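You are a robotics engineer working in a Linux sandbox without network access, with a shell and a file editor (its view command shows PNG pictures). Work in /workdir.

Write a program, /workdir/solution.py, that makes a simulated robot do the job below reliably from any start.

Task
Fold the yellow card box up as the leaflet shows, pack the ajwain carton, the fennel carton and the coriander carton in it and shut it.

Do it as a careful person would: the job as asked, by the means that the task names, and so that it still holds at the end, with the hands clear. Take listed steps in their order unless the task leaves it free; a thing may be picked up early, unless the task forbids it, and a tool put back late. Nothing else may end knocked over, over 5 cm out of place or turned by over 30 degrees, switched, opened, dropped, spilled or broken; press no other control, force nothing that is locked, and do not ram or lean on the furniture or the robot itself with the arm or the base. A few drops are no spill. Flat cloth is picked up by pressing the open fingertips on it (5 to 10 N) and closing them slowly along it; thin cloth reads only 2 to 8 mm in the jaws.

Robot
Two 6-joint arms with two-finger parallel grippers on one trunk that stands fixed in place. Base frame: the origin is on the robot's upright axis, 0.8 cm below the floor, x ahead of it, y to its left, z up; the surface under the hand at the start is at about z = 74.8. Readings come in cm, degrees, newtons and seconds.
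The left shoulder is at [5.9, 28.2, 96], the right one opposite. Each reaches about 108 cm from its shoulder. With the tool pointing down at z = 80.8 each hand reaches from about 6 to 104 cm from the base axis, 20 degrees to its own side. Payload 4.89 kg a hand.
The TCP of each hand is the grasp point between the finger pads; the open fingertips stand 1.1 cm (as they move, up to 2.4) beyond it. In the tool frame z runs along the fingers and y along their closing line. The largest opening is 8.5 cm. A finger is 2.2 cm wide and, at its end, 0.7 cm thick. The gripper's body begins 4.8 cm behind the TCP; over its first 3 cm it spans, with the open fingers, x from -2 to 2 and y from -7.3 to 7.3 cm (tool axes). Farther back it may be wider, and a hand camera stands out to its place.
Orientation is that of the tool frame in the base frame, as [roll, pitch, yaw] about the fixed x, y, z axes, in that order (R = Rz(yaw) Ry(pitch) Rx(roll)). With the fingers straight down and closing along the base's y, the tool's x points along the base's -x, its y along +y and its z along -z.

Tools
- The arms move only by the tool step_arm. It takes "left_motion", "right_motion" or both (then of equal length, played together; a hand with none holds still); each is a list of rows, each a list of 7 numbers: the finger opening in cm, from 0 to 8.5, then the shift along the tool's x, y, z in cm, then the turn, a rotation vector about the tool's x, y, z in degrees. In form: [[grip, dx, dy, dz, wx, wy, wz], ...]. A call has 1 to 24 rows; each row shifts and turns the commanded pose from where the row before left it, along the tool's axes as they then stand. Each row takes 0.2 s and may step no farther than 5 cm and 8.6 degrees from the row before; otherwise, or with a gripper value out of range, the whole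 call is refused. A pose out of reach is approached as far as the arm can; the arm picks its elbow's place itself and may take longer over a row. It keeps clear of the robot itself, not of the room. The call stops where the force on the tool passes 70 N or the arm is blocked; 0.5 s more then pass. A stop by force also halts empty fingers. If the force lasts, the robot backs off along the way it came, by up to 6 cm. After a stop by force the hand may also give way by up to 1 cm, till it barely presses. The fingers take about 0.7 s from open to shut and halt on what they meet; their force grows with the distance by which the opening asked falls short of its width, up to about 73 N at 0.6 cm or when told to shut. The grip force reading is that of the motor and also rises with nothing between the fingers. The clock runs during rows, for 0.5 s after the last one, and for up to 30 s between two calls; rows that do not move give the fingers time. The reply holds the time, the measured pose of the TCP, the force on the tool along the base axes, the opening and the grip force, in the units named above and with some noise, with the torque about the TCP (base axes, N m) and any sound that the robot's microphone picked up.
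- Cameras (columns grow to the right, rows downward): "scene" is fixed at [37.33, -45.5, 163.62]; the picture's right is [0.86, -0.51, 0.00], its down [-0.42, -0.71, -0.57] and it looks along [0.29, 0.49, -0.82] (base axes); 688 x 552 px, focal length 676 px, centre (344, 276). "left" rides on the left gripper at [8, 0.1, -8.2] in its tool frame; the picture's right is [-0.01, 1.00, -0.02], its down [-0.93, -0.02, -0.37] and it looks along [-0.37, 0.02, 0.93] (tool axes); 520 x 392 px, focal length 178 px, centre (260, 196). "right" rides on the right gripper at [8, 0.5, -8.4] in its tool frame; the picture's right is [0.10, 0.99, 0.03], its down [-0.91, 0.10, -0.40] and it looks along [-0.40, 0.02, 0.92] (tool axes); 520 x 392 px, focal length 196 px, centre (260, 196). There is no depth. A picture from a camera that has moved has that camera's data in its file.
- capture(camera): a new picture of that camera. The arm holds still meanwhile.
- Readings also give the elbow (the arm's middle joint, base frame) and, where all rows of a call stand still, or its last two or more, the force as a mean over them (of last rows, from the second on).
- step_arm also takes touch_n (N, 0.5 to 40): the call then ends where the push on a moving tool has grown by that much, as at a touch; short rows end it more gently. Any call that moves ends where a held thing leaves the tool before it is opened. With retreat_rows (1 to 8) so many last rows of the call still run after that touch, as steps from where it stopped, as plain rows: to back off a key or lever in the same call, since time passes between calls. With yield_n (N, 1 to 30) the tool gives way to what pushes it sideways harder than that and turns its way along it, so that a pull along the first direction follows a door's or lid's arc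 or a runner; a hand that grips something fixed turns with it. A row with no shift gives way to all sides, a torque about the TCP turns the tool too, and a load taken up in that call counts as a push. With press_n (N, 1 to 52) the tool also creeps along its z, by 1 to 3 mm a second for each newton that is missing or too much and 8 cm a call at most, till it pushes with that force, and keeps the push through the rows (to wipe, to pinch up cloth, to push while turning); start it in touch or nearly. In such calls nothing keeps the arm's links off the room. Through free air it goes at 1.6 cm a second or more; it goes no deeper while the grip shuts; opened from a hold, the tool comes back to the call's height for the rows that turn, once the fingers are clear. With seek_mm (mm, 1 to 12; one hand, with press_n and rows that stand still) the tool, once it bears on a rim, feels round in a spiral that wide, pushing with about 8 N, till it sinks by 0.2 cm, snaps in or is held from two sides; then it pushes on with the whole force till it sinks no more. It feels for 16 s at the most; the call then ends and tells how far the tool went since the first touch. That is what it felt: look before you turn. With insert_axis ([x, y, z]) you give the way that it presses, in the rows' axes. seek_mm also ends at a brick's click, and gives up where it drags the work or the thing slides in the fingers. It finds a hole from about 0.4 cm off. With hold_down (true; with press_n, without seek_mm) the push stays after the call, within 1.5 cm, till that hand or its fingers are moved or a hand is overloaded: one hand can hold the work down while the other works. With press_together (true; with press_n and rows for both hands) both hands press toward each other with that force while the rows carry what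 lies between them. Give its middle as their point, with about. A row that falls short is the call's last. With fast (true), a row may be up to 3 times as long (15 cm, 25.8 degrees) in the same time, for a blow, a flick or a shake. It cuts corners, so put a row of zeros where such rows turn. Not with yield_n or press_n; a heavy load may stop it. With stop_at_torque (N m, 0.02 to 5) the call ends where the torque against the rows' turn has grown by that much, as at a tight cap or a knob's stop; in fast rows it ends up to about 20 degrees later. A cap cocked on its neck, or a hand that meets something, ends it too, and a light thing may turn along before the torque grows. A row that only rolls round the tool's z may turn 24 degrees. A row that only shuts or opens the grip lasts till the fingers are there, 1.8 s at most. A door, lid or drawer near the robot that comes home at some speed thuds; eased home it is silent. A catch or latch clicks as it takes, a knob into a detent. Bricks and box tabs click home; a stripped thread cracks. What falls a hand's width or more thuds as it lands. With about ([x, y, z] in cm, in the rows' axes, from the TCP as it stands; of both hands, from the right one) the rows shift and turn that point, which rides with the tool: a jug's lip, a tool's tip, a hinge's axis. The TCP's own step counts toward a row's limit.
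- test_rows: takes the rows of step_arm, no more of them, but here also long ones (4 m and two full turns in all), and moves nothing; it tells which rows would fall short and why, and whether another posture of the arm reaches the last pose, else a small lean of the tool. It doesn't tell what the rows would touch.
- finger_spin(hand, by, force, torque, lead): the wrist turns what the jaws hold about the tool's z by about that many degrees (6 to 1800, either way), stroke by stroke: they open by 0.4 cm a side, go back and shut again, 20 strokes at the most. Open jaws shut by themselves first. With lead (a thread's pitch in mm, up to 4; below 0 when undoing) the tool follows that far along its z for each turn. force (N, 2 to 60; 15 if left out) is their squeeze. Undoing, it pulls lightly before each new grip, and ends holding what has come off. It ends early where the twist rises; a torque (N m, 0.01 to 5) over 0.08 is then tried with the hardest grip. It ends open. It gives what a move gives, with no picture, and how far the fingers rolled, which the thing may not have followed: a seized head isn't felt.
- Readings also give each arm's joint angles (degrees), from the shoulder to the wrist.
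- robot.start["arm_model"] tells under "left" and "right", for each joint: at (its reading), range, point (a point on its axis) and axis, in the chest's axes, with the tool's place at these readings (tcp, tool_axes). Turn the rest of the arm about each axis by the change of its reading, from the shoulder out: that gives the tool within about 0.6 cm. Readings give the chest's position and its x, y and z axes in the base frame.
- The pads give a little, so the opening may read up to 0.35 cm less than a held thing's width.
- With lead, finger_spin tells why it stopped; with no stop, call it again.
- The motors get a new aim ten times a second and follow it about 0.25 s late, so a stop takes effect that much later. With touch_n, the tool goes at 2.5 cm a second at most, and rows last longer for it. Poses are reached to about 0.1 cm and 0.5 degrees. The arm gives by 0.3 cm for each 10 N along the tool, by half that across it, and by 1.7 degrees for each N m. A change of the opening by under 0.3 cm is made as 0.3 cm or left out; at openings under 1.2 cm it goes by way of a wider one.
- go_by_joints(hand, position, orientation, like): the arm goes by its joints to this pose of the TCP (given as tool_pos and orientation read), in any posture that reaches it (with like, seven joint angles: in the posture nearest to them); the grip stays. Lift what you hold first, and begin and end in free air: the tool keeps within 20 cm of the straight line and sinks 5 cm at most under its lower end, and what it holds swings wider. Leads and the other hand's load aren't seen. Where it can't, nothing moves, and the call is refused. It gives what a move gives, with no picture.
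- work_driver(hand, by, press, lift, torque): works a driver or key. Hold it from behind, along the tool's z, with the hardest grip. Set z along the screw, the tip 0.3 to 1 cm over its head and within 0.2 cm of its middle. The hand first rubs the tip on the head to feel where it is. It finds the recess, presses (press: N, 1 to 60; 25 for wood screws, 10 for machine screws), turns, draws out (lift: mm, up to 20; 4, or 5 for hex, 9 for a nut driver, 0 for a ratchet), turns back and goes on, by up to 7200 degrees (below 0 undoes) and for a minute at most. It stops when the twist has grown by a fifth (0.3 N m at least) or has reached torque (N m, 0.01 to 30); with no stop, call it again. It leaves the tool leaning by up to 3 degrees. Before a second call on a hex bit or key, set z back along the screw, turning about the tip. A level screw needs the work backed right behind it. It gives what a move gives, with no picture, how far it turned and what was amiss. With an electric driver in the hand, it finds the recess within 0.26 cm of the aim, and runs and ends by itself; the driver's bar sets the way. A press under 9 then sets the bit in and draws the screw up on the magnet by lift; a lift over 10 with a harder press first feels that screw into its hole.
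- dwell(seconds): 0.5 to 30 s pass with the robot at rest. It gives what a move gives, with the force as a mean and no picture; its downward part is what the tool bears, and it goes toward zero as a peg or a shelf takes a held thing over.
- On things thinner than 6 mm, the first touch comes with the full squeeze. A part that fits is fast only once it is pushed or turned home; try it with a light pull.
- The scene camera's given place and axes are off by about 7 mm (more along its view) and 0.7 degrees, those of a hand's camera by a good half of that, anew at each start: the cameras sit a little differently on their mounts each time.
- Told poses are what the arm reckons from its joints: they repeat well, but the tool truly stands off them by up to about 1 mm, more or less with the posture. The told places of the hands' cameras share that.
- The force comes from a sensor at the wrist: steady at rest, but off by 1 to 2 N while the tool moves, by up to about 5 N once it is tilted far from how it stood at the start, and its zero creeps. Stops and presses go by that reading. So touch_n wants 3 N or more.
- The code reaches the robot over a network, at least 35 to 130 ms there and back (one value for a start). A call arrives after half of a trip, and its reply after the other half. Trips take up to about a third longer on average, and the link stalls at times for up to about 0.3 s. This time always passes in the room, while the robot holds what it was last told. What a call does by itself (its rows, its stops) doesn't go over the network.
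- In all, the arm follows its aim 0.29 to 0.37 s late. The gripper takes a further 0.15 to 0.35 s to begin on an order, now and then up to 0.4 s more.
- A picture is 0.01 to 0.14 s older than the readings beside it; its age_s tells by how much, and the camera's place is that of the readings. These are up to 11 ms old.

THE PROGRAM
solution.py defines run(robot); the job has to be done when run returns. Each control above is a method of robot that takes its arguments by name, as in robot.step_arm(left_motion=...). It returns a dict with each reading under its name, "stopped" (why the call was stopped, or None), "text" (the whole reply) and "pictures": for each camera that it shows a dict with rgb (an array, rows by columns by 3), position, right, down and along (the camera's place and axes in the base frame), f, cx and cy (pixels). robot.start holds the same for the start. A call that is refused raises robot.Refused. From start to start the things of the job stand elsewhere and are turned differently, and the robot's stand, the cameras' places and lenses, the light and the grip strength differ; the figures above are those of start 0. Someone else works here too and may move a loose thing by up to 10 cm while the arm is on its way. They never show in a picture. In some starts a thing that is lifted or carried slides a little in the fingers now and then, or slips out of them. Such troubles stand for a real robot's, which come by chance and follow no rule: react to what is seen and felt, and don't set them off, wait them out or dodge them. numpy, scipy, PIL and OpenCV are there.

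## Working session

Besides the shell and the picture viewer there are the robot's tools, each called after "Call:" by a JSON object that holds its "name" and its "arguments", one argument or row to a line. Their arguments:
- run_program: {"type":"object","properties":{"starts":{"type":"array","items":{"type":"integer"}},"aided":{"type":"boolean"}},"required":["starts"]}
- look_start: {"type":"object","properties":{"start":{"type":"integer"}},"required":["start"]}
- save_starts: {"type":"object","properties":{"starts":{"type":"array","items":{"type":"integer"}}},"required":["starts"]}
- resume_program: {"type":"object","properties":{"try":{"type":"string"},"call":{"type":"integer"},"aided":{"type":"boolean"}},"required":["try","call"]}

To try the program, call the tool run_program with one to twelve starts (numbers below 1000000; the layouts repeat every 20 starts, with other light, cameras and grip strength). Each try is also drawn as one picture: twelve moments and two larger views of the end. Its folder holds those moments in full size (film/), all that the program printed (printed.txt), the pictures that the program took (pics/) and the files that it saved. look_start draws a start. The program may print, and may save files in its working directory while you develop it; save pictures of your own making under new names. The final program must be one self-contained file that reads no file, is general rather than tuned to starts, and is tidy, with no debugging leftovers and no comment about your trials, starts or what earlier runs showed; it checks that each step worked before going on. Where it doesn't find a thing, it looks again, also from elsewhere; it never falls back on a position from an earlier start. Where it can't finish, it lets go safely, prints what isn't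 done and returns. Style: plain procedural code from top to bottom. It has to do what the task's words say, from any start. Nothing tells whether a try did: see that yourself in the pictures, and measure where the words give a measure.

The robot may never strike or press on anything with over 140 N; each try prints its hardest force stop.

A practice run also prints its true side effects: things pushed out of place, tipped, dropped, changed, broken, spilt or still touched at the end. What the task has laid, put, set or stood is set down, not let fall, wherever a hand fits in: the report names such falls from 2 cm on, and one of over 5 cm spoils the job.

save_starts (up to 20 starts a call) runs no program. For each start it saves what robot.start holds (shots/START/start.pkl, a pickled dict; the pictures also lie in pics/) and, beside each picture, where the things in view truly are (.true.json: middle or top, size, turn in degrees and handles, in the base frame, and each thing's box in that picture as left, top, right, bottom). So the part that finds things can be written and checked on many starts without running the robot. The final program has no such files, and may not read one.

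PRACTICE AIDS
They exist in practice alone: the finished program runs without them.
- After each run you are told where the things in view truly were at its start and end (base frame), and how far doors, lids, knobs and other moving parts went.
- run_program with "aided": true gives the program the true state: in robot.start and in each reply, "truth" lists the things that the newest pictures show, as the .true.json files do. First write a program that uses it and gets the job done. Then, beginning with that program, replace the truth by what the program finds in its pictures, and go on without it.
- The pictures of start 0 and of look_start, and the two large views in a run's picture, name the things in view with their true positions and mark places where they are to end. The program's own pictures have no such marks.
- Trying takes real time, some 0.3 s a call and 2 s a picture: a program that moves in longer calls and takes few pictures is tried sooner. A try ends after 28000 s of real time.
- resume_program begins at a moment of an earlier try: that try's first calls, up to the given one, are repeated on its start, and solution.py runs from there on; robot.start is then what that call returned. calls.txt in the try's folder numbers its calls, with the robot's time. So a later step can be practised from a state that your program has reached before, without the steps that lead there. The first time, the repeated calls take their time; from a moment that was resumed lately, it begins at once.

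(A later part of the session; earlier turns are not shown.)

Call:
{"name": "run_program", "arguments": {
  "starts": [0,1,2,3,6,7],
  "aided": true
}}

```text
start 0: the program ran to its end; ended at 464 s after 239 calls; force stops 0; side effects: none; picture: runs/039_start0/film.png
truly, at the start (base frame, cm): yellow card box middle [68.0, 10.9, 74.9], turned -12.0 degrees; ajwain carton middle [63.7, -15.2, 75.9], turned 126.0 degrees; yellow card box inside top [68.0, 11.0, 75.1], turned -12.0 degrees; fennel carton middle [72.9, -29.4, 75.9], turned 29.0 degrees; coriander carton middle [61.8, -26.1, 75.9], turned -106.0 degrees; yellow card box lid middle [72.5, 32.0, 74.9], turned to 0.0 degrees (shut 90.0, open 0.0); yellow card box back wall middle [70.3, 21.7, 74.9], turned to -0.0 degrees (shut 90.0, open 0.0); yellow card box left lid wing middle [62.2, 34.5, 74.9], turned to 0.0 degrees (shut 90.0, open 0.0); yellow card box left back ear middle [59.0, 24.1, 74.9], turned to 0.0 degrees (shut 90.0, open 0.0); yellow card box lid flap middle [74.6, 41.9, 74.9], turned to 0.0 degrees (shut 90.0, open 0.0); yellow card box right lid wing middle [82.9, 30.1, 74.9], turned to 0.0 degrees (shut 90.0, open 0.0); yellow card box right back ear middle [81.6, 19.2, 74.9], turned to 0.0 degrees (shut 90.0, open 0.0); yellow card box left side middle [56.7, 13.3, 74.9], turned to 0.0 degrees (shut 90.0, open 0.0); yellow card box right side middle [79.3, 8.5, 74.9], turned to 0.0 degrees (shut 90.0, open 0.0); yellow card box front wall middle [65.7, 0.0, 74.9], turned to -0.0 degrees (shut 90.0, open 0.0); yellow card box left front ear middle [54.3, 2.3, 74.9], turned to -0.0 degrees (shut 90.0, open 0.0)
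truly, at the end (base frame, cm): yellow card box wall top middle [68.0, 4.1, 79.7], turned to 90.1 degrees (shut 90.0, open 0.0); yellow card box front wall middle [68.1, 3.8, 77.3], turned to 89.4 degrees (shut 90.0, open 0.0); yellow card box inner wall middle [68.0, 4.5, 77.4], turned to 89.1 degrees (shut 90.0, open 0.0); yellow card box lid middle [67.5, 12.9, 79.4], turned to 91.8 degrees (shut 90.0, open 0.0); yellow card box back wall middle [66.9, 21.1, 77.3], turned to 90.5 degrees (shut 90.0, open 0.0); yellow card box right side middle [76.6, 13.0, 77.3], turned to 89.8 degrees (shut 90.0, open 0.0); yellow card box left lid wing middle [58.7, 12.1, 77.5], turned to 88.1 degrees (shut 90.0, open 0.0); yellow card box left side middle [58.4, 11.8, 77.3], turned to 91.5 degrees (shut 90.0, open 0.0); leaflet middle [103.4, 5.1, 88.0], turned -99.0 degrees
truly, parts that move: yellow card box lid turns from 90 (shut) to 0 (open) degrees: 0 at the start, -2.4 to 91.8 on the way, 91.8 at the end; yellow card box back wall turns from 90 (shut) to 0 (open) degrees: -0 at the start, -0.1 to 90.6 on the way, 90.5 at the end; yellow card box left lid wing turns from 90 (shut) to 0 (open) degrees: 0 at the start, -0.2 to 133.8 on the way, 88.1 at the end; yellow card box left back ear turns from 90 (shut) to 0 (open) degrees: 0 at the start, -2.6 to 137.7 on the way, 90 at the end; yellow card box lid flap turns from 90 (shut) to 0 (open) degrees: 0 at the start, -12 to 134.2 on the way, 88.5 at the end; yellow card box right lid wing turns from 90 (shut) to 0 (open) degrees: 0 at the start, 0 to 134.2 on the way, 87.8 at the end; yellow card box right back ear turns from 90 (shut) to 0 (open) degrees: 0 at the start, -1.8 to 138.2 on the way, 90 at the end; yellow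 card box left side turns from 90 (shut) to 0 (open) degrees: 0 at the start, 0 to 135.7 on the way, 91.5 at the end

start 1: the program ran to its end; ended at 70 s after 51 calls; force stops 0; side effects: seed box is still touched; picture: runs/039_start1/film.png
truly, at the start (base frame, cm): yellow card box middle [62.5, 1.1, 73.2], turned -3.0 degrees; ajwain carton middle [60.8, -36.2, 74.1], turned -145.0 degrees; yellow card box inside top [62.5, 1.2, 73.4], turned -3.0 degrees; fennel carton middle [51.7, -32.6, 74.1], turned 45.0 degrees; coriander carton middle [75.1, -25.5, 74.1], turned 135.0 degrees; yellow card box left side middle [51.0, 1.7, 73.2], turned to 0.0 degrees (shut 90.0, open 0.0); yellow card box left back ear middle [51.6, 12.7, 73.2], turned to 0.0 degrees (shut 90.0, open 0.0); yellow card box back wall middle [63.2, 12.1, 73.2], turned to -0.0 degrees (shut 90.0, open 0.0); yellow card box left front ear middle [50.3, -9.5, 73.2], turned to -0.0 degrees (shut 90.0, open 0.0); yellow card box front wall middle [61.8, -10.0, 73.2], turned to -0.0 degrees (shut 90.0, open 0.0); yellow card box wall top middle [61.7, -12.7, 73.2], turned to -0.0 degrees (shut 90.0, open 0.0); yellow card box right side middle [74.0, 0.4, 73.2], turned to 0.0 degrees (shut 90.0, open 0.0); yellow card box inner wall middle [61.5, -15.4, 73.2], turned to 0.0 degrees (shut 90.0, open 0.0); yellow card box left lid wing middle [53.3, 23.6, 73.2], turned to 0.0 degrees (shut 90.0, open 0.0); yellow card box right back ear middle [74.7, 11.4, 73.2], turned to 0.0 degrees (shut 90.0, open 0.0); yellow card box lid middle [63.8, 22.6, 73.2], turned to 0.0 degrees (shut 90.0, open 0.0)
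truly, at the end (base frame, cm): yellow card box middle [60.4, 1.2, 73.2], turned -4.0 degrees; ajwain carton middle [60.8, -36.2, 74.1], turned -145.0 degrees; yellow card box inside top [60.5, 1.3, 73.4], turned -4.0 degrees; fennel carton middle [51.7, -32.6, 74.1], turned 45.0 degrees; coriander carton middle [75.1, -25.5, 74.1], turned 135.0 degrees; yellow card box front wall middle [59.6, -9.9, 73.2], turned to 0.0 degrees (shut 90.0, open 0.0); yellow card box right side middle [72.0, 0.3, 73.2], turned to 0.1 degrees (shut 90.0, open 0.0); yellow card box left side middle [50.8, 1.9, 75.6], turned to 76.4 degrees (shut 90.0, open 0.0); yellow card box wall top middle [59.4, -12.6, 73.2], turned to -0.0 degrees (shut 90.0, open 0.0); yellow card box right front ear middle [71.2, -10.9, 73.2], turned to 0.0 degrees (shut 90.0, open 0.0); yellow card box left front ear middle [49.9, -9.3, 75.5], turned to -1.3 degrees (shut 90.0, open 0.0); yellow card box back wall middle [61.3, 12.2, 73.2], turned to 0.0 degrees (shut 90.0, open 0.0); yellow card box inner wall middle [59.2, -15.3, 73.2], turned to -0.0 degrees (shut 90.0, open 0.0); yellow card box right back ear middle [72.8, 11.3, 73.2], turned to 0.0 degrees (shut 90.0, open 0.0); yellow card box left back ear middle [51.5, 12.9, 75.5], turned to -1.3 degrees (shut 90.0, open 0.0); yellow card box right lid wing middle [72.6, 22.3, 73.2], turned to 0.0 degrees (shut 90.0, open 0.0)
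truly, parts that move: yellow card box left side turns from 90 (shut) to 0 (open) degrees: 0 at the start, 0 to 135.3 on the way, 76.4 at the end; yellow card box left back ear turns from 90 (shut) to 0 (open) degrees: 0 at the start, -1.9 to 0 on the way, -1.3 at the end; yellow card box back wall turns from 90 (shut) to 0 (open) degrees: -0 at the start, -0 to -0 on the way, 0 at the end; yellow card box left front ear turns from 90 (shut) to 0 (open) degrees: -0 at the start, -1.9 to -0 on the way, -1.3 at the end; yellow card box front wall turns from 90 (shut) to 0 (open) degrees: -0 at the start, -0 to -0 on the way, 0 at the end; yellow card box wall top turns from 90 (shut) to 0 (open) degrees: -0 at the start, -0 to -0 on the way, -0 at the end; yellow card box right side turns from 90 (shut) to 0 (open) degrees: 0 at the start, 0 to 0.1 on the way, 0.1 at the end; yellow card box inner wall turns from 90 (shut) to 0 (open) degrees: 0 at the start, 0 to 0 on the way, -0 at the end

start 2: the program ran to its end; ended at 116 s after 87 calls; force stops 0; side effects: seed box is still touched; picture: runs/039_start2/film.png
truly, at the start (base frame, cm): yellow card box middle [67.1, 8.4, 74.1], turned 5.0 degrees; ajwain carton middle [85.9, -13.4, 75.1], turned -97.0 degrees; yellow card box inside top [67.0, 8.5, 74.3], turned 5.0 degrees; fennel carton middle [56.3, -16.0, 75.1], turned -95.0 degrees; coriander carton middle [71.3, -16.1, 75.1], turned -121.0 degrees; yellow card box left back ear middle [54.7, 18.5, 74.1], turned to 0.0 degrees (shut 90.0, open 0.0); yellow card box left lid wing middle [54.8, 29.4, 74.1], turned to 0.0 degrees (shut 90.0, open 0.0); yellow card box back wall middle [66.2, 19.4, 74.1], turned to -0.0 degrees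 (shut 90.0, open 0.0); yellow card box lid middle [65.4, 29.9, 74.1], turned to 0.0 degrees (shut 90.0, open 0.0); yellow card box left side middle [55.5, 7.5, 74.1], turned to 0.0 degrees (shut 90.0, open 0.0); yellow card box lid flap middle [64.6, 40.0, 74.1], turned to 0.0 degrees (shut 90.0, open 0.0); yellow card box right back ear middle [77.7, 20.3, 74.1], turned to 0.0 degrees (shut 90.0, open 0.0); yellow card box right lid wing middle [75.9, 31.1, 74.1], turned to 0.0 degrees (shut 90.0, open 0.0); yellow card box left front ear middle [56.4, -3.7, 74.1], turned to -0.0 degrees (shut 90.0, open 0.0); yellow card box right side middle [78.6, 9.3, 74.1], turned to 0.0 degrees (shut 90.0, open 0.0); yellow card box front wall middle [67.9, -2.7, 74.1], turned to -0.0 degrees (shut 90.0, open 0.0)
truly, at the end (base frame, cm): yellow card box middle [65.3, 8.3, 74.1], turned 3.0 degrees; ajwain carton middle [85.9, -13.4, 75.1], turned -97.0 degrees; yellow card box inside top [65.2, 8.4, 74.3], turned 3.0 degrees; fennel carton middle [66.7, -33.8, 75.1], turned -176.0 degrees; coriander carton middle [78.8, -32.9, 75.1], turned -176.0 degrees; yellow card box front wall middle [65.8, -2.8, 74.1], turned to 0.1 degrees (shut 90.0, open 0.0); yellow card box right side middle [76.8, 8.9, 74.1], turned to 0.0 degrees (shut 90.0, open 0.0); yellow card box left side middle [55.5, 7.7, 76.5], turned to 76.1 degrees (shut 90.0, open 0.0); yellow card box wall top middle [66.0, -5.5, 74.1], turned to -0.0 degrees (shut 90.0, open 0.0); yellow card box right front ear middle [77.4, -2.4, 74.1], turned to 0.0 degrees (shut 90.0, open 0.0); yellow card box left front ear middle [56.1, -3.5, 76.4], turned to -1.1 degrees (shut 90.0, open 0.0); yellow card box back wall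 middle [64.7, 19.3, 74.1], turned to 0.0 degrees (shut 90.0, open 0.0); yellow card box inner wall middle [66.1, -8.2, 74.1], turned to -0.0 degrees (shut 90.0, open 0.0); yellow card box right back ear middle [76.2, 19.9, 74.1], turned to 0.1 degrees (shut 90.0, open 0.0); yellow card box left back ear middle [54.9, 18.7, 76.4], turned to -1.0 degrees (shut 90.0, open 0.0); yellow card box right lid wing middle [74.6, 30.7, 74.1], turned to 0.0 degrees (shut 90.0, open 0.0)
truly, parts that move: yellow card box left back ear turns from 90 (shut) to 0 (open) degrees: 0 at the start, -1 to 0 on the way, -1 at the end; yellow card box left lid wing turns from 90 (shut) to 0 (open) degrees: 0 at the start, 0 to 0 on the way, 0 at the end; yellow card box back wall turns from 90 (shut) to 0 (open) degrees: -0 at the start, -0 to -0 on the way, 0 at the end; yellow card box lid turns from 90 (shut) to 0 (open) degrees: 0 at the start, 0 to 0 on the way, -0 at the end; yellow card box left side turns from 90 (shut) to 0 (open) degrees: 0 at the start, 0 to 134.8 on the way, 76.1 at the end; yellow card box lid flap turns from 90 (shut) to 0 (open) degrees: 0 at the start, 0 to 0 on the way, 0 at the end; yellow card box right back ear turns from 90 (shut) to 0 (open) degrees: 0 at the start, 0 to 0.1 on the way, 0.1 at the end; yellow card box right lid wing turns from 90 (shut) to 0 (open) degrees: 0 at the start, 0 to 0 on the way, 0 at the end

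start 3: the program ran to its end; ended at 582 s after 315 calls; force stops 0; side effects: none; picture: runs/039_start3/film.png
truly, at the start (base frame, cm): yellow card box middle [75.7, 17.5, 74.8], turned 4.0 degrees; ajwain carton middle [57.1, -14.6, 75.8], turned 77.0 degrees; yellow card box inside top [75.7, 17.6, 75.0], turned 4.0 degrees; fennel carton middle [68.4, -11.8, 75.8], turned -6.0 degrees; coriander carton middle [90.4, -15.9, 75.8], turned -146.0 degrees; yellow card box left back ear middle [63.5, 27.8, 74.8], turned to 0.0 degrees (shut 90.0, open 0.0); yellow card box left side middle [64.2, 16.8, 74.8], turned to 0.0 degrees (shut 90.0, open 0.0); yellow card box left front ear middle [64.9, 5.5, 74.8], turned to -0.0 degrees (shut 90.0, open 0.0); yellow card box left lid wing middle [63.8, 38.7, 74.8], turned to 0.0 degrees (shut 90.0, open 0.0); yellow card box inner wall middle [76.8, 1.0, 74.8], turned to 0.0 degrees (shut 90.0, open 0.0); yellow card box back wall middle [75.0, 28.5, 74.8], turned to -0.0 degrees (shut 90.0, open 0.0); yellow card box wall top middle [76.6, 3.7, 74.8], turned to -0.0 degrees (shut 90.0, open 0.0); yellow card box front wall middle [76.4, 6.4, 74.8], turned to -0.0 degrees (shut 90.0, open 0.0); yellow card box lid middle [74.4, 39.1, 74.8], turned to 0.0 degrees (shut 90.0, open 0.0)
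truly, at the end (base frame, cm): yellow card box middle [82.9, -20.4, 74.8], turned -7.0 degrees; ajwain carton middle [88.6, -19.9, 76.1], turned 79.0 degrees; yellow card box inside top [82.9, -20.2, 75.0], turned -7.0 degrees; fennel carton middle [76.2, -18.3, 76.1], turned 84.0 degrees; coriander carton middle [82.6, -18.9, 76.1], turned -98.0 degrees; yellow card box left lid wing middle [76.2, -0.7, 83.7], turned to 79.3 degrees (shut 90.0, open 0.0); yellow card box lid middle [85.3, -1.1, 82.0], turned to -0.4 degrees (shut 90.0, open 0.0); yellow card box left back ear middle [77.5, -11.1, 77.2], turned to 86.0 degrees (shut 90.0, open 0.0); yellow card box lid flap middle [86.1, 4.8, 88.3], turned to 79.3 degrees (shut 90.0, open 0.0); yellow card box back wall middle [84.2, -9.8, 76.2], turned to 34.1 degrees (shut 90.0, open 0.0); yellow card box left side middle [73.8, -19.2, 77.2], turned to 90.4 degrees (shut 90.0, open 0.0); yellow card box right lid wing middle [94.2, -3.0, 83.7], turned to 78.7 degrees (shut 90.0, open 0.0); yellow card box right back ear middle [90.4, -12.7, 77.2], turned to 84.9 degrees (shut 90.0, open 0.0); yellow card box right side middle [92.0, -21.5, 77.2], turned to 89.6 degrees (shut 90.0, open 0.0); yellow card box inner wall middle [81.9, -28.3, 77.2], turned to 87.4 degrees (shut 90.0, open 0.0); leaflet middle [116.7, 11.9, 87.9], turned -97.0 degrees
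truly, parts that move: yellow card box left back ear turns from 90 (shut) to 0 (open) degrees: 0 at the start, -0.3 to 136.2 on the way, 86 at the end; yellow card box left side turns from 90 (shut) to 0 (open) degrees: 0 at the start, 0 to 134.3 on the way, 90.4 at the end; yellow card box left front ear turns from 90 (shut) to 0 (open) degrees: -0 at the start, -0.3 to 136.6 on the way, 89.6 at the end; yellow card box left lid wing turns from 90 (shut) to 0 (open) degrees: 0 at the start, 0 to 134.7 on the way, 79.3 at the end; yellow card box inner wall turns from 90 (shut) to 0 (open) degrees: 0 at the start, 0 to 108.7 on the way, 87.4 at the end; yellow card box back wall turns from 90 (shut) to 0 (open) degrees: -0 at the start, -0 to 86.3 on the way, 34.1 at the end; yellow card box wall top turns from 90 (shut) to 0 (open) degrees: -0 at the start, -0.3 to 98.4 on the way, 91.7 at the end; yellow card box front wall turns from 90 (shut) to 0 (open) degrees: -0 at the start, -0 to 96.2 on the way, 89.4 at the end

start 6: the program ran to its end; ended at 520 s after 271 calls; force stops 0; side effects: none; picture: runs/039_start6/film.png
truly, at the start (base frame, cm): yellow card box middle [66.5, 5.5, 74.7], turned -4.0 degrees; ajwain carton middle [66.1, -24.1, 75.7], turned -17.0 degrees; yellow card box inside top [66.5, 5.7, 74.9], turned -4.0 degrees; fennel carton middle [48.3, -14.8, 75.7], turned -10.0 degrees; coriander carton middle [76.2, -17.0, 75.7], turned 58.0 degrees; yellow card box left side middle [55.0, 6.4, 74.7], turned to 0.0 degrees (shut 90.0, open 0.0); yellow card box left back ear middle [55.9, 17.4, 74.7], turned to 0.0 degrees (shut 90.0, open 0.0); yellow card box back wall middle [67.4, 16.6, 74.7], turned to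 -0.0 degrees (shut 90.0, open 0.0); yellow card box left front ear middle [54.2, -4.8, 74.7], turned to -0.0 degrees (shut 90.0, open 0.0); yellow card box left lid wing middle [57.7, 28.2, 74.7], turned to 0.0 degrees (shut 90.0, open 0.0); yellow card box front wall middle [65.7, -5.5, 74.7], turned to -0.0 degrees (shut 90.0, open 0.0); yellow card box lid middle [68.2, 27.1, 74.7], turned to 0.0 degrees (shut 90.0, open 0.0); yellow card box wall top middle [65.5, -8.2, 74.7], turned to -0.0 degrees (shut 90.0, open 0.0); yellow card box inner wall middle [65.3, -10.9, 74.7], turned to 0.0 degrees (shut 90.0, open 0.0); yellow card box right side middle [78.1, 4.6, 74.7], turned to 0.0 degrees (shut 90.0, open 0.0); yellow card box right back ear middle [78.9, 15.6, 74.7], turned to 0.0 degrees (shut 90.0, open 0.0)
truly, at the end (base frame, cm): yellow card box middle [64.9, -4.0, 74.7], turned -9.0 degrees; ajwain carton middle [71.2, -4.1, 76.0], turned 80.0 degrees; yellow card box inside top [64.9, -3.9, 74.9], turned -9.0 degrees; fennel carton middle [59.0, -2.3, 76.0], turned 82.0 degrees; coriander carton middle [65.1, -3.2, 76.0], turned 81.0 degrees; yellow card box wall top middle [63.6, -12.3, 79.5], turned to 91.6 degrees (shut 90.0, open 0.0); yellow card box lid flap middle [67.7, 14.2, 93.6], turned to 78.8 degrees (shut 90.0, open 0.0); yellow card box inner wall middle [63.6, -11.9, 77.1], turned to 87.6 degrees (shut 90.0, open 0.0); yellow card box front wall middle [63.5, -12.6, 77.1], turned to 89.4 degrees (shut 90.0, open 0.0); yellow card box right side middle [73.9, -5.5, 77.1], turned to 90.2 degrees (shut 90.0, open 0.0); yellow card box left side middle [55.9, -2.6, 77.1], turned to 91.6 degrees (shut 90.0, open 0.0); yellow card box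 right back ear middle [72.6, 3.3, 77.1], turned to 86.7 degrees (shut 90.0, open 0.0); yellow card box lid middle [67.4, 11.8, 85.2], turned to 17.7 degrees (shut 90.0, open 0.0); yellow card box left lid wing middle [58.2, 11.8, 86.3], turned to 78.7 degrees (shut 90.0, open 0.0); yellow card box back wall middle [66.5, 6.2, 76.4], turned to 43.6 degrees (shut 90.0, open 0.0); yellow card box left back ear middle [59.9, 5.3, 77.0], turned to 88.0 degrees (shut 90.0, open 0.0)
truly, parts that move: yellow card box left side turns from 90 (shut) to 0 (open) degrees: 0 at the start, 0 to 134.6 on the way, 91.6 at the end; yellow card box left back ear turns from 90 (shut) to 0 (open) degrees: 0 at the start, -0.8 to 138.6 on the way, 88 at the end; yellow card box back wall turns from 90 (shut) to 0 (open) degrees: -0 at the start, -0 to 90.6 on the way, 43.6 at the end; yellow card box left front ear turns from 90 (shut) to 0 (open) degrees: -0 at the start, -0.8 to 135.6 on the way, 89.6 at the end; yellow card box left lid wing turns from 90 (shut) to 0 (open) degrees: 0 at the start, -0.3 to 133.5 on the way, 78.7 at the end; yellow card box front wall turns from 90 (shut) to 0 (open) degrees: -0 at the start, -0 to 96.2 on the way, 89.4 at the end; yellow card box lid turns from 90 (shut) to 0 (open) degrees: 0 at the start, -1.2 to 41.3 on the way, 17.7 at the end; yellow card box wall top turns from 90 (shut) to 0 (open) degrees: -0 at the start, -1.2 to 98.5 on the way, 91.6 at the end

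start 7: the program ran to its end; ended at 412 s after 210 calls; force stops 0; side effects: seed box is still touched; picture: runs/039_start7/film.png
truly, at the start (base frame, cm): yellow card box middle [68.3, 8.0, 74.8], turned -17.0 degrees; ajwain carton middle [50.0, -15.7, 75.7], turned -168.0 degrees; yellow card box inside top [68.4, 8.2, 74.9], turned -17.0 degrees; fennel carton middle [57.3, -42.6, 75.7], turned -62.0 degrees; coriander carton middle [64.8, -33.4, 75.7], turned -177.0 degrees; yellow card box left side middle [57.3, 11.4, 74.8], turned to 0.0 degrees (shut 90.0, open 0.0); yellow card box left front ear middle [54.0, 0.7, 74.8], turned to -0.0 degrees (shut 90.0, open 0.0); yellow card box left back ear middle [60.5, 22.0, 74.8], turned to 0.0 degrees (shut 90.0, open 0.0); yellow card box front wall middle [65.1, -2.6, 74.8], turned to -0.0 degrees (shut 90.0, open 0.0); yellow card box back wall middle [71.6, 18.6, 74.8], turned to -0.0 degrees (shut 90.0, open 0.0); yellow card box wall top middle [64.3, -5.2, 74.8], turned to -0.0 degrees (shut 90.0, open 0.0); yellow card box inner wall middle [63.5, -7.8, 74.8], turned to 0.0 degrees (shut 90.0, open 0.0); yellow card box left lid wing middle [64.7, 32.1, 74.8], turned to 0.0 degrees (shut 90.0, open 0.0); yellow card box right side middle [79.4, 4.6, 74.8], turned to 0.0 degrees (shut 90.0, open 0.0); yellow card box lid middle [74.7, 28.7, 74.8], turned to 0.0 degrees (shut 90.0, open 0.0); yellow card box right front ear middle [76.1, -6.1, 74.8], turned to -0.0 degrees (shut 90.0, open 0.0)
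truly, at the end (base frame, cm): yellow card box middle [64.2, 7.3, 74.8], turned 4.0 degrees; ajwain carton middle [50.0, -15.7, 75.7], turned -168.0 degrees; yellow card box inside top [64.1, 7.5, 74.9], turned 4.0 degrees; fennel carton middle [57.3, -42.6, 75.7], turned -62.0 degrees; coriander carton middle [64.8, -33.4, 75.7], turned -177.0 degrees; yellow card box right side middle [73.8, 8.0, 77.1], turned to 76.5 degrees (shut 90.0, open 0.0); yellow card box left side middle [54.5, 6.7, 77.1], turned to 77.0 degrees (shut 90.0, open 0.0); yellow card box front wall middle [64.9, -3.3, 76.2], turned to 35.3 degrees (shut 90.0, open 0.0); yellow card box right front ear middle [71.8, -1.5, 77.7], turned to 69.0 degrees (shut 90.0, open 0.0); yellow card box left front ear middle [57.8, -2.4, 77.7], turned to 70.1 degrees (shut 90.0, open 0.0); yellow card box back wall middle [63.4, 18.4, 74.8], turned to 0.0 degrees (shut 90.0, open 0.0); yellow card box right back ear middle [70.8, 17.1, 77.7], turned to 68.5 degrees (shut 90.0, open 0.0); yellow card box left back ear middle [56.3, 16.1, 77.7], turned to 68.8 degrees (shut 90.0, open 0.0); yellow card box wall top middle [65.0, -5.4, 77.8], turned to 21.9 degrees (shut 90.0, open 0.0); yellow card box inner wall middle [65.1, -6.5, 80.3], turned to 10.4 degrees (shut 90.0, open 0.0); yellow card box lid middle [62.7, 28.9, 74.8], turned to -0.0 degrees (shut 90.0, open 0.0)
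truly, parts that move: yellow card box left side turns from 90 (shut) to 0 (open) degrees: 0 at the start, 0 to 135.7 on the way, 77 at the end; yellow card box left front ear turns from 90 (shut) to 0 (open) degrees: -0 at the start, -2.6 to 135.3 on the way, 70.1 at the end; yellow card box left back ear turns from 90 (shut) to 0 (open) degrees: 0 at the start, -2.6 to 136.7 on the way, 68.8 at the end; yellow card box front wall turns from 90 (shut) to 0 (open) degrees: -0 at the start, -0 to 99.4 on the way, 35.3 at the end; yellow card box back wall turns from 90 (shut) to 0 (open) degrees: -0 at the start, -0.1 to -0 on the way, 0 at the end; yellow card box wall top turns from 90 (shut) to 0 (open) degrees: -0 at the start, -0.3 to 60.5 on the way, 21.9 at the end; yellow card box inner wall turns from 90 (shut) to 0 (open) degrees: 0 at the start, 0 to 33.2 on the way, 10.4 at the end; yellow card box left lid wing turns from 90 (shut) to 0 (open) degrees: 0 at the start, 0 to 0.1 on the way, 0.1 at the end
```

```bash
cd /workdir; cut -c1-170 runs/039_start0/log.txt; grep -h -B6 -A2 FAIL runs/039_start1/log.txt runs/039_start2/log.txt | cut -c1-250
```

```text
== 0 find the things t=0.0
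6 look1 box a0.95 at 67.9,10.9,-12 err -0.0 0.1 -0.6 0.0
16 look2 ajwain a0.77 at 63.7,-15.2,-53 w3.96 err -0.0 -0.0 1 w3.8 tilt0
16 look3 fennel a0.73 at 72.8,-29.4,-151 w3.86 err -0.1 0.0 -0 w3.8 tilt0
16 look4 coriander a0.88 at 61.9,-26.0,-106 w3.94 err 0.1 0.1 -0 w3.8 tilt0
18 look5 box a0.95 at 67.9,10.9,-12 err -0.1 0.0 0.0 0.2
== 1 bring the blank within reach t=18.2
  room 3.0 3.0 (68.5+13j) -12
== 2 study t=18.2
30 look6 box a0.91 at 67.9,10.9,-12 err -0.1 -0.0 0.0 -0.1
== 3 fold the sides t=30.1
38 look7 box a0.90 at 68.0,10.8,-12 err -0.1 -0.1 0.0 -0.1
42 table l -14.57 0.06 0.05 g7.5 F1,0,2  | 0.1 0.1 0.1
44 edge l -13.51 -0.00 0.03 g7.6 F-7,0,3  | 0.4 0.1 -0.2
47 lifted l -11.50 0.01 3.52 g7.7 F-15,2,9 ns=47 | 0.8 0.1 -0.2
  scan near side 27:103 -1:103
50 look8 box a0.87 at 68.7,10.7,-13 err -0.1 -0.0 0.0 -0.3 ns28/19
59 over l -6.47 5.50 2.70 g4.0 F-1,1,5 ns=135 | 0.1 0.1 0.4
  scan near side 79:93 78:94
62 look9 box a0.87 at 68.7,10.7,-13 err -0.1 -0.0 0.0 -0.4 ns79/77
STOP stopped in row 3 (right hand): the held thing left the tool; the comma
69 look10 box a0.94 at 67.0,11.3,-14 err -0.0 -0.0 0.0 -0.2
73 table l 14.59 -0.11 0.02 g7.5 F0,-1,1 ns=77 | 0.0 0.0 0.2
74 edge l 13.89 -0.07 0.29 g7.6 F19,-3,-1 fs=3 | 0.0 0.0 0.2
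77 lifted l 11.51 -0.03 4.16 g7.6 F10,-1,7 fs=60 | 0.0 0.0 0.2
  scan far side 24:88 5:90
80 look11 box a0.90 at 66.9,11.3,-14 err -0.1 -0.0 0.0 -0.1 fs24/27
89 over l 6.58 5.45 2.76 g4.0 F3,-3,3 fs=135 | 0.0 0.1 0.1
  scan far side 77:72 75:76
92 look12 box a0.80 at 67.1,11.3,-14 err 0.1 -0.1 0.0 -0.2 fs77/76
== 4 fold the ears t=92.2
100 twisted l 6.96 5.19 2.68 g0.6 F0,-0,-0 fs=77 fbe=138 | -0.1 0.1 0.2
  scan far back ear 70:99 65:104
105 look13 box a0.88 at 67.0,11.3,-14 err 0.0 -0.1 0.0 -0.0 fbe70/70
114 twisted l -6.96 5.24 2.65 g0.6 F1,0,0 fbe=70 nbe=138 | 0.0 0.1 0.0
  scan near back ear 68:105 68:104
120 look14 box a0.86 at 67.0,11.3,-14 err -0.0 -0.1 0.0 -0.1 nbe68/70
127 look15 box a0.82 at 67.1,11.3,-14 err 0.0 -0.1 0.0 -0.3
138 twisted r 6.95 -5.26 2.70 g0.7 F-0,0,-1 ffe=135 nbe=70 | 0.1 0.1 0.3
  scan far front ear 65:62 65:64
143 look16 box a0.85 at 67.2,11.3,-14 err -0.0 -0.0 0.0 -0.1 ffe65/68
152 twisted r -6.89 -5.23 2.67 g0.6 F1,-0,0 fs=74 ffe=68 nfe=136 | 0.0 0.0 0.1
  scan near front ear 72:67 72:67
158 look17 box a0.75 at 67.2,11.3,-14 err -0.0 0.0 0.0 -0.0 nfe72/69
== 5 fold the front t=157.8
162 table r -0.01 -19.45 0.05 g7.5 F1,2,1 nfe=69 | 0.0 -0.0 0.1
164 edge r 0.04 -18.66 0.04 g7.6 F-1,-6,1  | 0.0 -0.0 0.1
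167 lifted r 0.06 -14.72 7.64 g7.6 F0,-5,3 fw=38 wt=15 iw=13 | 0.0 0.1 0.1
168 off r 0.07 -15.97 7.44 g7.5 F0,2,0 fw=13 wt=1 iw=0 ns=74 | 0.0 0.1 0.1
173 tipped r 0.13 -2.07 7.76 g5.5 F1,0,6 fw=97 wt=37 iw=14 fs=70 ffe=115 ns=70 nfe=115 | 0.0 0.1 -0.1
  scan front wall 46:53 46:54
177 look18 box a0.67 at 67.3,11.5,-14 err 0.0 0.1 0.0 0.0 fw47/48 wt18/15
STOP stopped in row 2 (left hand): the held thing left the tool; the comman
186 side held l 9.19 2.52 2.39 g0.3 F-1,-1,10 fw=44 wt=15 iw=1 fs=90 ffe=87 nfe=69 | 0.0 -0.1 0.1
188 (80, 25, 5, -10.8) r -3.63 -9.46 8.14 g8.4 F-1,1,2 fw=84 wt=17 ffe=89 nfe=87 | 0.1 -0.0 -0.2
189 (82, 26, 5, -9.25) r -3.67 -9.13 8.02 g7.1 F-4,0,3 ns=90 | 0.2 -0.0 -0.0
191 (87, 87, 8, -9.25) r -3.99 -6.25 5.55 g5.8 F-3,-3,7 fw=90 wt=70 iw=14 ns=92 nfe=90 | 0.3 0.3 -1.0
194 swung r -2.56 -5.20 5.41 g5.6 F1,1,5 wt=75 | 0.2 0.1 -0.2
204 pinched r -2.53 -6.05 1.88 g2.7 F1,2,3 wt=98 iw=51 | 0.1 0.1 -0.2
214 shut r -2.59 -7.93 1.93 g0.9 F1,0,2 wt=76 iw=104 ns=89 | 0.1 -0.0 -0.0
TEXT ['heard: click, click']
217 pressed r 0.09 -7.88 5.06 g0.0 F-4,-1,21 wt=90 iw=89 | 0.1 -0.0 0.1
  clicks 2
222 look19 box a0.76 at 67.4,11.4,-14 err -0.1 0.0 0.0 -0.1
== 6 fold the back wall t=222.2
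  tray room -10.7 3.1 (67+13j) 6
225 wall r 0.08 -8.29 1.95 g1.0 F0,0,3  | 0.1 0.0 0.2
229 look20 box a0.84 at 67.0,12.9,6 err -0.1 -0.0 0.0 -0.2
234 pitched r 0.06 -9.09 1.93 g1.0 F3,3,0  | 0.1 -0.5 -0.1 TILT22
236 lid l -0.01 24.52 13.38 g0.3 F3,-0,-1  | 0.1 -0.5 -0.3 TILT22
241 swept r 0.10 5.95 7.28 g8.5 F3,4,1 fbe=121 nbe=121 | 0.1 -0.8 -0.1 TILT21
248 62 l 0.00 17.47 16.51 g0.3 F2,4,1 bw=58 l=6 fbe=125 nbe=125 | 0.2 0.1 0.2
254 hold r 0.04 0.03 0.74 g3.0 F-0,2,13 fbe=85 ns=91 nbe=87 | 0.1 -0.0 -0.2
262 91 l -0.05 8.16 18.72 g0.3 F3,1,4 bw=88 nbe=90 | 0.1 -0.0 -0.1
  scan back wall 39:94 39:95
268 look21 box a0.72 at 67.1,13.0,5 err -0.0 -0.0 0.0 -0.3 bw39/38 l-2/4 fbe90/86 nbe84/88
== 7 fold the wings and the flap t=267.6
274 gripped l -10.65 21.58 9.90 g0.3 F4,-0,-1 bw=36 nbe=87 | 0.1 0.0 0.1
287 twisted l -7.25 20.88 10.93 g0.4 F-4,1,-1 l=0 f=-12 nW=133 | 0.1 0.0 0.1
  scan near wing 80:94 79:95
293 look22 box a0.71 at 67.3,13.1,6 err -0.0 0.1 0.0 -0.1 nW80/133
299 gripped l 10.67 21.80 9.66 g0.3 F1,-2,-1  | 0.1 -0.1 0.1
312 twisted l 7.27 21.14 10.62 g0.4 F9,1,-1 fW=134 | 0.1 -0.1 0.0
  scan far wing 78:94 79:95
319 look23 box a0.72 at 67.3,13.0,6 err -0.0 -0.0 0.0 -0.1 fW78/134
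324 gripped l -0.12 27.06 12.84 g0.3 F2,-0,-1 f=1 | 0.1 0.0 0.1
340 twisted l 0.00 24.25 12.16 g0.3 F-2,-2,-1 bw=33 f=134 fW=79 nW=79 | -0.0 -0.6 -0.2
  scan flap 81:142 81:141
347 look24 box a0.83 at 67.2,12.5,5 err -0.0 -0.2 0.0 -0.2 f81/80
== 8 pack the cartons t=346.8
351 look25 ajwain a0.83 at 63.6,-15.2,-54 w3.85 err -0.1 0.0 -0 w3.8 tilt0
  near ajwain 0.64
  grip 3.85 0.1
  grip 3.81 0.1
  grip 3.77 0.1
  grip 3.73 0.1
  grip 3.69 1.7
  carried 1.9
374 look26 ajwain a0.73 at 70.4,14.4,-85 w3.82 err -0.1 0.7 0 w3.8 tilt0
379 look27 fennel a0.83 at 72.9,-29.3,-151 w3.79 err 0.0 0.1 0 w3.8 tilt0
  near fennel 0.78
  grip 3.73 1.4
  grip 3.69 4.7
  carried 4.6
400 look28 fennel a0.73 at 64.0,13.8,-85 w3.71 err -0.1 0.8 0 w3.8 tilt0
410 look29 coriander a0.85 at 61.8,-26.1,-106 w3.81 err 0.0 -0.0 0 w3.8 tilt0
  near coriander 0.85
  grip 3.73 0.1
  grip 3.69 0.5
  grip 3.65 4.2
  carried 3.9
430 look30 coriander a0.69 at 67.1,14.1,-84 w3.75 err -0.1 0.7 1 w3.8 tilt0
== 9 shut the lid t=430.5
435 look31 box a0.64 at 67.2,12.5,5 err -0.1 -0.2 0.0 -0.1
441 hold r -9.16 2.98 4.85 g0.0 F-3,-1,20 bw=35 f=79 | 0.1 0.2 0.1
444 22 l 3.53 6.57 11.27 g7.2 F3,3,-1 bw=90 l=24 fbe=90 nbe=90 | 0.1 0.2 0.1
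448 58 l 3.62 2.94 8.35 g5.8 F4,3,-0 l=60 fW=95 nW=96 | 0.2 0.1 -0.8
454 73 l 3.51 2.21 6.93 g7.3 F0,4,4 l=75 f=109 fW=88 | 0.3 0.1 -1.2
455 77 l 3.51 2.08 6.57 g7.3 F1,3,5 l=78 f=105 | 0.3 0.1 -1.2
456 81 l 3.53 2.03 6.32 g7.3 F-0,3,8 l=81 | 0.3 0.1 -1.2
458 89 l 3.48 1.79 5.18 g7.2 F1,1,4 l=92 f=88 | 0.2 -0.1 -1.3
  scan lid 88:79 93:92
462 look32 box a0.72 at 67.5,12.5,4 err 0.0 0.0 0.0 0.1 l93/92
== done t=462.4
fw=89 wt=90 iw=89 bw=90 l=92 fs=90 ns=92 nW=88
47 lifted l -11.54 0.00 3.67 g7.8 F-14,1,7 ns=50 | 0.6 -0.1 -0.3
  scan near side 30:90 29:87
50 look8 box a0.82 at 63.2,1.1,-4 err -0.1 0.0 -0.0 -0.4 ns31/21
59 over l -6.47 5.47 2.72 g4.0 F-2,-2,5 ns=135 | 0.2 -0.1 0.1
  scan near side 79:87 79:91
63 look9 box a0.88 at 63.2,1.1,-4 err -0.1 0.1 -0.0 -0.2 ns79/77
FAIL TypeError("can't multiply sequence by non-int of type 'numpy.bool'") ['fold_sides:945', 'insist:953', 'raise_side:923', 'look:877', 'locate_box:525']
70 end l 5.91 10.93 13.95 g8.5 F-1,0,0 ns=76 | -2.8 -0.1 -0.2
70 end r -1.50 -1.52 0.83 g3.2 F-0,-1,48  | -2.8 -0.1 -0.2
--
  scan near side 30:102 -1:100
97 look14 box a0.89 at 67.6,8.5,4 err -0.2 0.0 -0.0 -0.2 ns30/21
106 over l -6.50 5.43 2.73 g4.0 F-1,-0,5 ns=135 | 0.2 -0.1 0.2
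  scan near side 78:102 78:103
110 look15 box a0.91 at 67.6,8.5,4 err -0.2 0.1 -0.0 -0.3 ns78/76
STOP stopped in row 3 (right hand): the held thing left the tool; the comma
FAIL TypeError("can't multiply sequence by non-int of type 'numpy.bool'") ['fold_sides:945', 'insist:953', 'raise_side:923', 'look:877', 'locate_box:525']
116 end l 5.86 11.00 14.05 g8.5 F-0,0,-0 ns=76 | -2.3 -0.0 -1.2
116 end r -1.25 -1.43 0.94 g3.1 F-9,1,46  | -2.3 -0.0 -1.2
```

View /workdir/runs/039_start0/film.png

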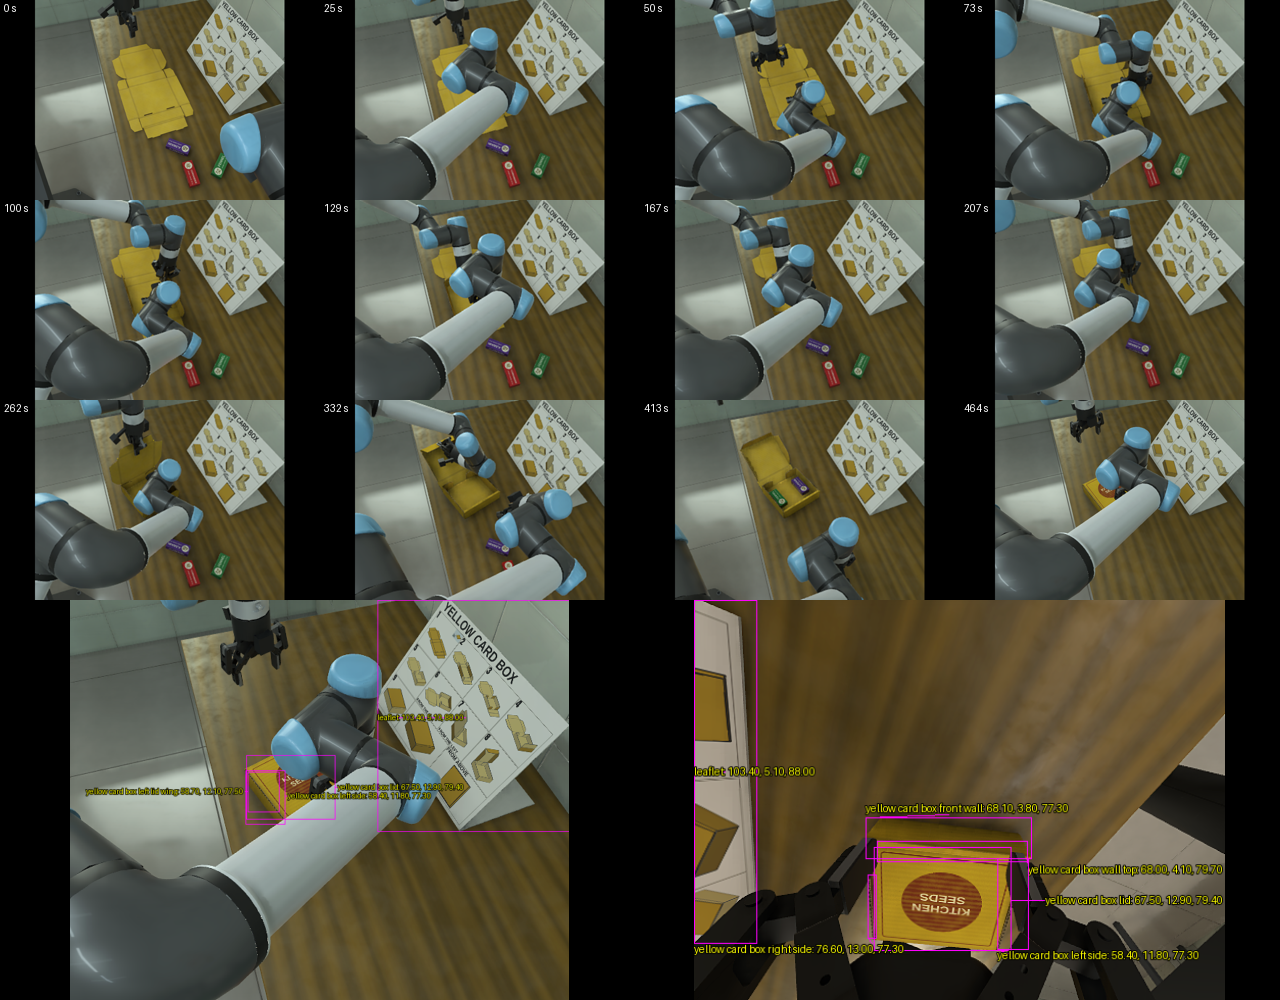

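```bash
cd /workdir; sed -n '/== 3/,$p' runs/039_start3/log.txt | grep -v "^  grip\|^  near\|^  carried" | cut -c1-170
```

```text
== 3 fold the sides t=114.2
122 look17 box a0.88 at 71.9,10.3,-4 err -0.0 0.0 -0.0 -0.1
126 table l -14.60 0.02 0.07 g7.6 F-1,-0,1  | 0.0 -0.0 0.1
128 edge l -13.58 -0.07 0.06 g7.7 F-10,1,3  | 0.3 -0.1 -0.1
130 lifted l -11.51 -0.04 3.63 g7.8 F-14,2,7 ns=48 | 0.7 -0.1 -0.1
  scan near side 29:86 30:87
134 look18 box a0.84 at 72.4,10.2,-5 err -0.2 0.1 -0.0 -0.3 ns29/20
143 over l -6.45 5.48 2.72 g4.1 F-2,-0,6 ns=134 | 0.2 -0.1 0.0
  scan near side 78:78 78:78
147 look19 box a0.85 at 72.5,10.2,-5 err -0.1 0.0 -0.0 -0.3 ns78/76
STOP stopped in row 3 (right hand): the held thing left the tool; the comma
154 look20 box a0.86 at 70.5,10.5,-5 err -0.0 0.0 -0.0 -0.0
157 table l 14.54 -0.01 0.07 g7.5 F0,-0,1 ns=76 | 0.0 -0.0 0.0
159 edge l 13.83 0.06 0.29 g7.7 F15,-0,0 fs=3 | -0.1 -0.0 0.1
162 lifted l 11.52 0.09 4.12 g7.7 F9,3,6 fs=58 | -0.2 -0.0 0.3
  scan far side 23:75 5:78
165 look21 box a0.86 at 70.4,10.5,-5 err -0.0 -0.0 -0.0 -0.0 fs22/26
174 over l 6.60 5.52 2.78 g4.0 F4,0,3 fs=135 | 0.0 0.0 0.0
  scan far side 76:66 77:68
178 look22 box a0.81 at 70.4,10.5,-5 err 0.0 -0.0 -0.0 -0.0 fs76/76
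== 4 fold the ears t=178.1
186 twisted l 6.92 5.28 2.66 g0.7 F-0,1,0 fs=77 fbe=136 | 0.0 -0.0 -0.3
  scan far back ear 70:67 64:71
190 look23 box a0.90 at 70.5,10.5,-5 err -0.0 -0.0 -0.0 0.1 fbe70/69
200 twisted l -6.92 5.29 2.71 g0.7 F-0,0,1 fbe=69 nbe=136 | 0.0 0.0 -0.1
  scan near back ear 71:97 71:96
205 look24 box a0.82 at 70.5,10.5,-5 err -0.0 -0.0 -0.0 0.1 nbe71/69
STOP stopped in row 2 (right hand): the held thing left the tool; the comma
213 look25 box a0.70 at 70.5,10.4,-6 err 0.0 0.0 -0.0 -0.2
224 twisted r 6.97 -5.27 2.67 g0.7 F-1,-0,0 ffe=135 nbe=69 | 0.2 -0.0 0.1
  scan far front ear 70:76 65:77
229 look26 box a0.89 at 70.7,10.4,-5 err -0.0 0.0 -0.0 -0.2 ffe70/69
239 twisted r -6.96 -5.28 2.71 g0.6 F-1,-1,0 fs=74 ffe=69 nfe=137 | 0.0 -0.0 0.2
  scan near front ear 73:69 69:67
244 look27 box a0.73 at 70.7,10.4,-6 err 0.0 0.0 -0.0 -0.1 nfe76/69
== 5 fold the front t=244.0
248 table r -0.04 -19.47 0.03 g7.6 F-2,-0,2 nfe=69 | -0.0 -0.1 -0.0
250 edge r 0.07 -18.72 0.04 g7.6 F-1,-7,1  | 0.0 0.0 0.1
254 lifted r -0.04 -14.51 7.54 g7.5 F-0,-1,-0  | 0.1 0.0 0.1
255 off r 0.01 -15.95 7.46 g7.5 F-1,-0,-0  | 0.1 0.0 0.1
259 tipped r 0.00 -2.09 7.53 g5.5 F-1,-1,0  | 0.1 0.0 0.1
  scan front wall 40:22 -1:67
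264 look28 box a0.71 at 70.8,10.4,-6 err 0.0 -0.0 -0.0 -0.1 fw-3/1 wt16/-0
  CHEAT wall top -0.0
268 table r 0.03 -19.44 0.04 g7.6 F-2,-0,2  | -0.0 0.0 0.1
270 edge r -0.04 -18.73 0.03 g7.6 F-1,-6,0  | -0.0 0.0 0.1
273 lifted r -0.00 -14.72 7.75 g7.6 F-0,-4,3 fw=41 wt=12 iw=11 | 0.0 0.1 0.1
274 off r -0.04 -15.94 7.45 g7.5 F-0,-0,0 fw=14 wt=-0 iw=-0 | 0.0 0.1 0.1
279 tipped r -0.07 -2.09 7.74 g5.6 F-0,-2,6 fw=96 wt=39 iw=14 ffe=113 ns=72 nfe=113 | 0.0 0.0 -0.1
  scan front wall 46:72 48:74
283 look29 box a0.71 at 70.8,10.6,-6 err -0.0 0.2 -0.0 -0.0 fw47/47 wt16/16
STOP stopped in row 2 (left hand): the held thing left the tool; the comman
293 side held l 9.23 2.50 2.26 g0.3 F-3,-0,9 fw=45 wt=16 iw=1 fs=90 ffe=87 nfe=70 | 0.0 -0.1 0.0
294 (80, 25, 5, -10.8) r -3.79 -9.59 8.16 g8.4 F-1,-3,0 fw=84 wt=18 ffe=89 nfe=87 | -0.0 -0.1 -0.3
296 (82, 26, 5, -9.25) r -3.83 -9.24 8.07 g7.2 F-3,-3,0 ns=88 | 0.1 -0.1 0.0
STOP stopped in row 5 (right hand): the held thing left the tool; the comma
299 (87, 87, 8, -9.25) r -4.09 -6.18 5.28 g5.8 F-3,-2,5 fw=90 wt=79 iw=10 nfe=90 | 0.1 0.1 -0.6
302 swung r -2.71 -5.19 5.17 g5.7 F-0,-1,3 wt=82 | 0.1 -0.1 0.0
STOP stopped in row 1 (right hand): the held thing left the tool; the comma
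314 pinched r -2.72 -6.11 1.79 g2.8 F-1,-0,6 wt=98 iw=50 | 0.1 -0.0 -0.2
324 shut r -2.73 -7.95 1.83 g0.9 F-1,-1,2 wt=71 iw=109 | 0.0 -0.0 -0.1
TEXT ['heard: click, click']
327 pressed r 0.03 -7.92 4.98 g0.0 F-6,-1,24 wt=93 iw=86 | 0.1 -0.1 -0.1
  clicks 2
332 look30 box a0.74 at 70.8,10.6,-6 err -0.0 0.1 -0.0 -0.2
== 6 fold the back wall t=331.5
  tray room -8.6 3.0 (73+7j) 12
334 wall r -0.01 -8.36 1.73 g1.0 F-0,-0,0  | 0.0 0.0 0.1
338 look31 box a0.75 at 73.0,7.1,12 err -0.1 0.1 -0.0 -0.3
342 pitched r -0.01 -9.02 1.84 g1.0 F-1,-0,-0  | 0.0 -0.5 -0.1 TILT21
345 lid l -0.08 24.61 13.30 g0.3 F-3,1,1  | 0.0 -0.5 -0.1 TILT21
350 swept r 0.01 5.99 7.11 g8.5 F-0,0,0 fbe=120 nbe=121 | 0.1 -0.8 0.1 TILT21
357 62 l -0.04 17.51 16.40 g0.3 F-1,5,4 bw=56 l=7 fbe=124 ns=90 nbe=124 | 0.1 -0.0 0.0
363 hold r 0.08 0.09 0.72 g3.1 F-3,0,14 l=3 fbe=84 nbe=85 | 0.2 -0.1 0.4
371 91 l 0.14 8.28 18.72 g0.3 F3,2,7 bw=86 l=7 nbe=89 | 0.4 -0.1 0.8
  scan back wall 38:101 38:105
377 look32 box a0.74 at 73.5,7.1,12 err -0.1 0.1 -0.0 -0.0 bw38/37 l-2/7 fbe90/85 nbe84/86
== 7 fold the wings and the flap t=377.2
383 gripped l -10.72 21.84 9.52 g0.3 F-3,-0,1 bw=35 nbe=86 | 0.1 -0.1 0.0
396 twisted l -7.31 21.15 10.51 g0.4 F-4,0,-1 l=-1 f=-12 nW=134 | 0.3 -0.0 0.7
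  scan near wing 79:94 80:95
403 look33 box a0.71 at 73.8,7.3,13 err -0.0 0.1 -0.0 -0.2 nW80/134
409 gripped l 10.56 22.11 9.13 g0.3 F-2,-0,1  | 0.0 -0.1 0.2
422 twisted l 7.23 21.63 10.05 g0.4 F4,1,-1 l=-5 fW=133 | -0.1 -0.1 0.4
  scan far wing 78:97 75:93
429 look34 box a0.71 at 73.7,7.2,13 err -0.1 0.1 -0.0 -0.0 fW78/133
434 gripped l -0.22 27.32 12.37 g0.3 F-3,1,1 f=1 | 0.0 -0.2 0.0
STOP stopped in row 2 (right hand): the held thing left the tool; the comma
452 twisted l -0.17 24.47 11.84 g0.3 F-1,-0,-0 bw=32 l=1 f=134 fW=79 nW=80 | 0.2 -0.6 0.3
  scan flap 80:116 80:120
459 look35 box a0.73 at 73.8,6.7,13 err -0.0 -0.1 -0.0 0.1 f80/79
== 8 pack the cartons t=459.0
466 look36 ajwain a0.94 at 72.1,-34.0,-7 w4.09 err 0.1 0.0 -0 w4.0 tilt0
487 look37 ajwain a0.92 at 76.8,8.4,-77 w4.11 err -0.0 0.2 -0 w4.0 tilt0
492 look38 fennel a0.92 at 59.1,-34.0,-7 w4.04 err 0.1 0.1 0 w4.0 tilt0
512 look39 fennel a0.94 at 70.3,7.1,-77 w3.97 err -0.1 0.3 0 w4.0 tilt0
524 look40 coriander a0.92 at 90.5,-15.8,-146 w4.03 err 0.1 0.1 -0 w4.0 tilt0
543 look41 coriander a0.92 at 73.5,7.9,-77 w4.08 err -0.1 0.3 -0 w4.0 tilt0
== 9 shut the lid t=543.4
548 look42 box a0.64 at 74.1,6.9,13 err -0.1 -0.0 -0.0 -0.2
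553 hold r -9.16 3.01 4.83 g0.0 F-5,-3,18 f=79 | 0.1 -0.0 0.1
556 22 l 3.54 6.49 11.27 g7.2 F-2,1,0 bw=59 fbe=87 | -0.6 -9.6 -8.3
560 58 l 3.55 2.73 8.30 g5.8 F-2,1,0 bw=49 f=83 | -3.6 -15.7 -14.9
566 73 l 3.49 2.01 6.71 g7.2 F-1,1,1 bw=36 f=79 fbe=85 | 2.2 -28.6 -20.3
566 77 l 3.55 1.87 6.26 g7.2 F-1,0,1  | 2.3 -28.6 -20.4
567 81 l 3.52 1.77 5.87 g7.2 F-1,0,1  | 2.3 -28.6 -20.4
570 89 l 3.51 1.62 5.07 g7.2 F-1,0,0  | 2.3 -28.6 -20.4
  scan lid 78:-56 1:-49
574 look43 box a0.17 at 82.7,5.4,6 err -0.1 25.8 -0.0 12.7 l82/-0
FAIL RuntimeError('the box does not look as it should') ['shut_lid:1237', 'look:878']
574 end l 2.97 20.14 17.52 g8.5 F0,-0,0  | 2.4 -28.2 -20.2
574 end r 0.04 -13.69 13.99 g8.5 F-0,0,1  | 2.4 -28.2 -20.2
```

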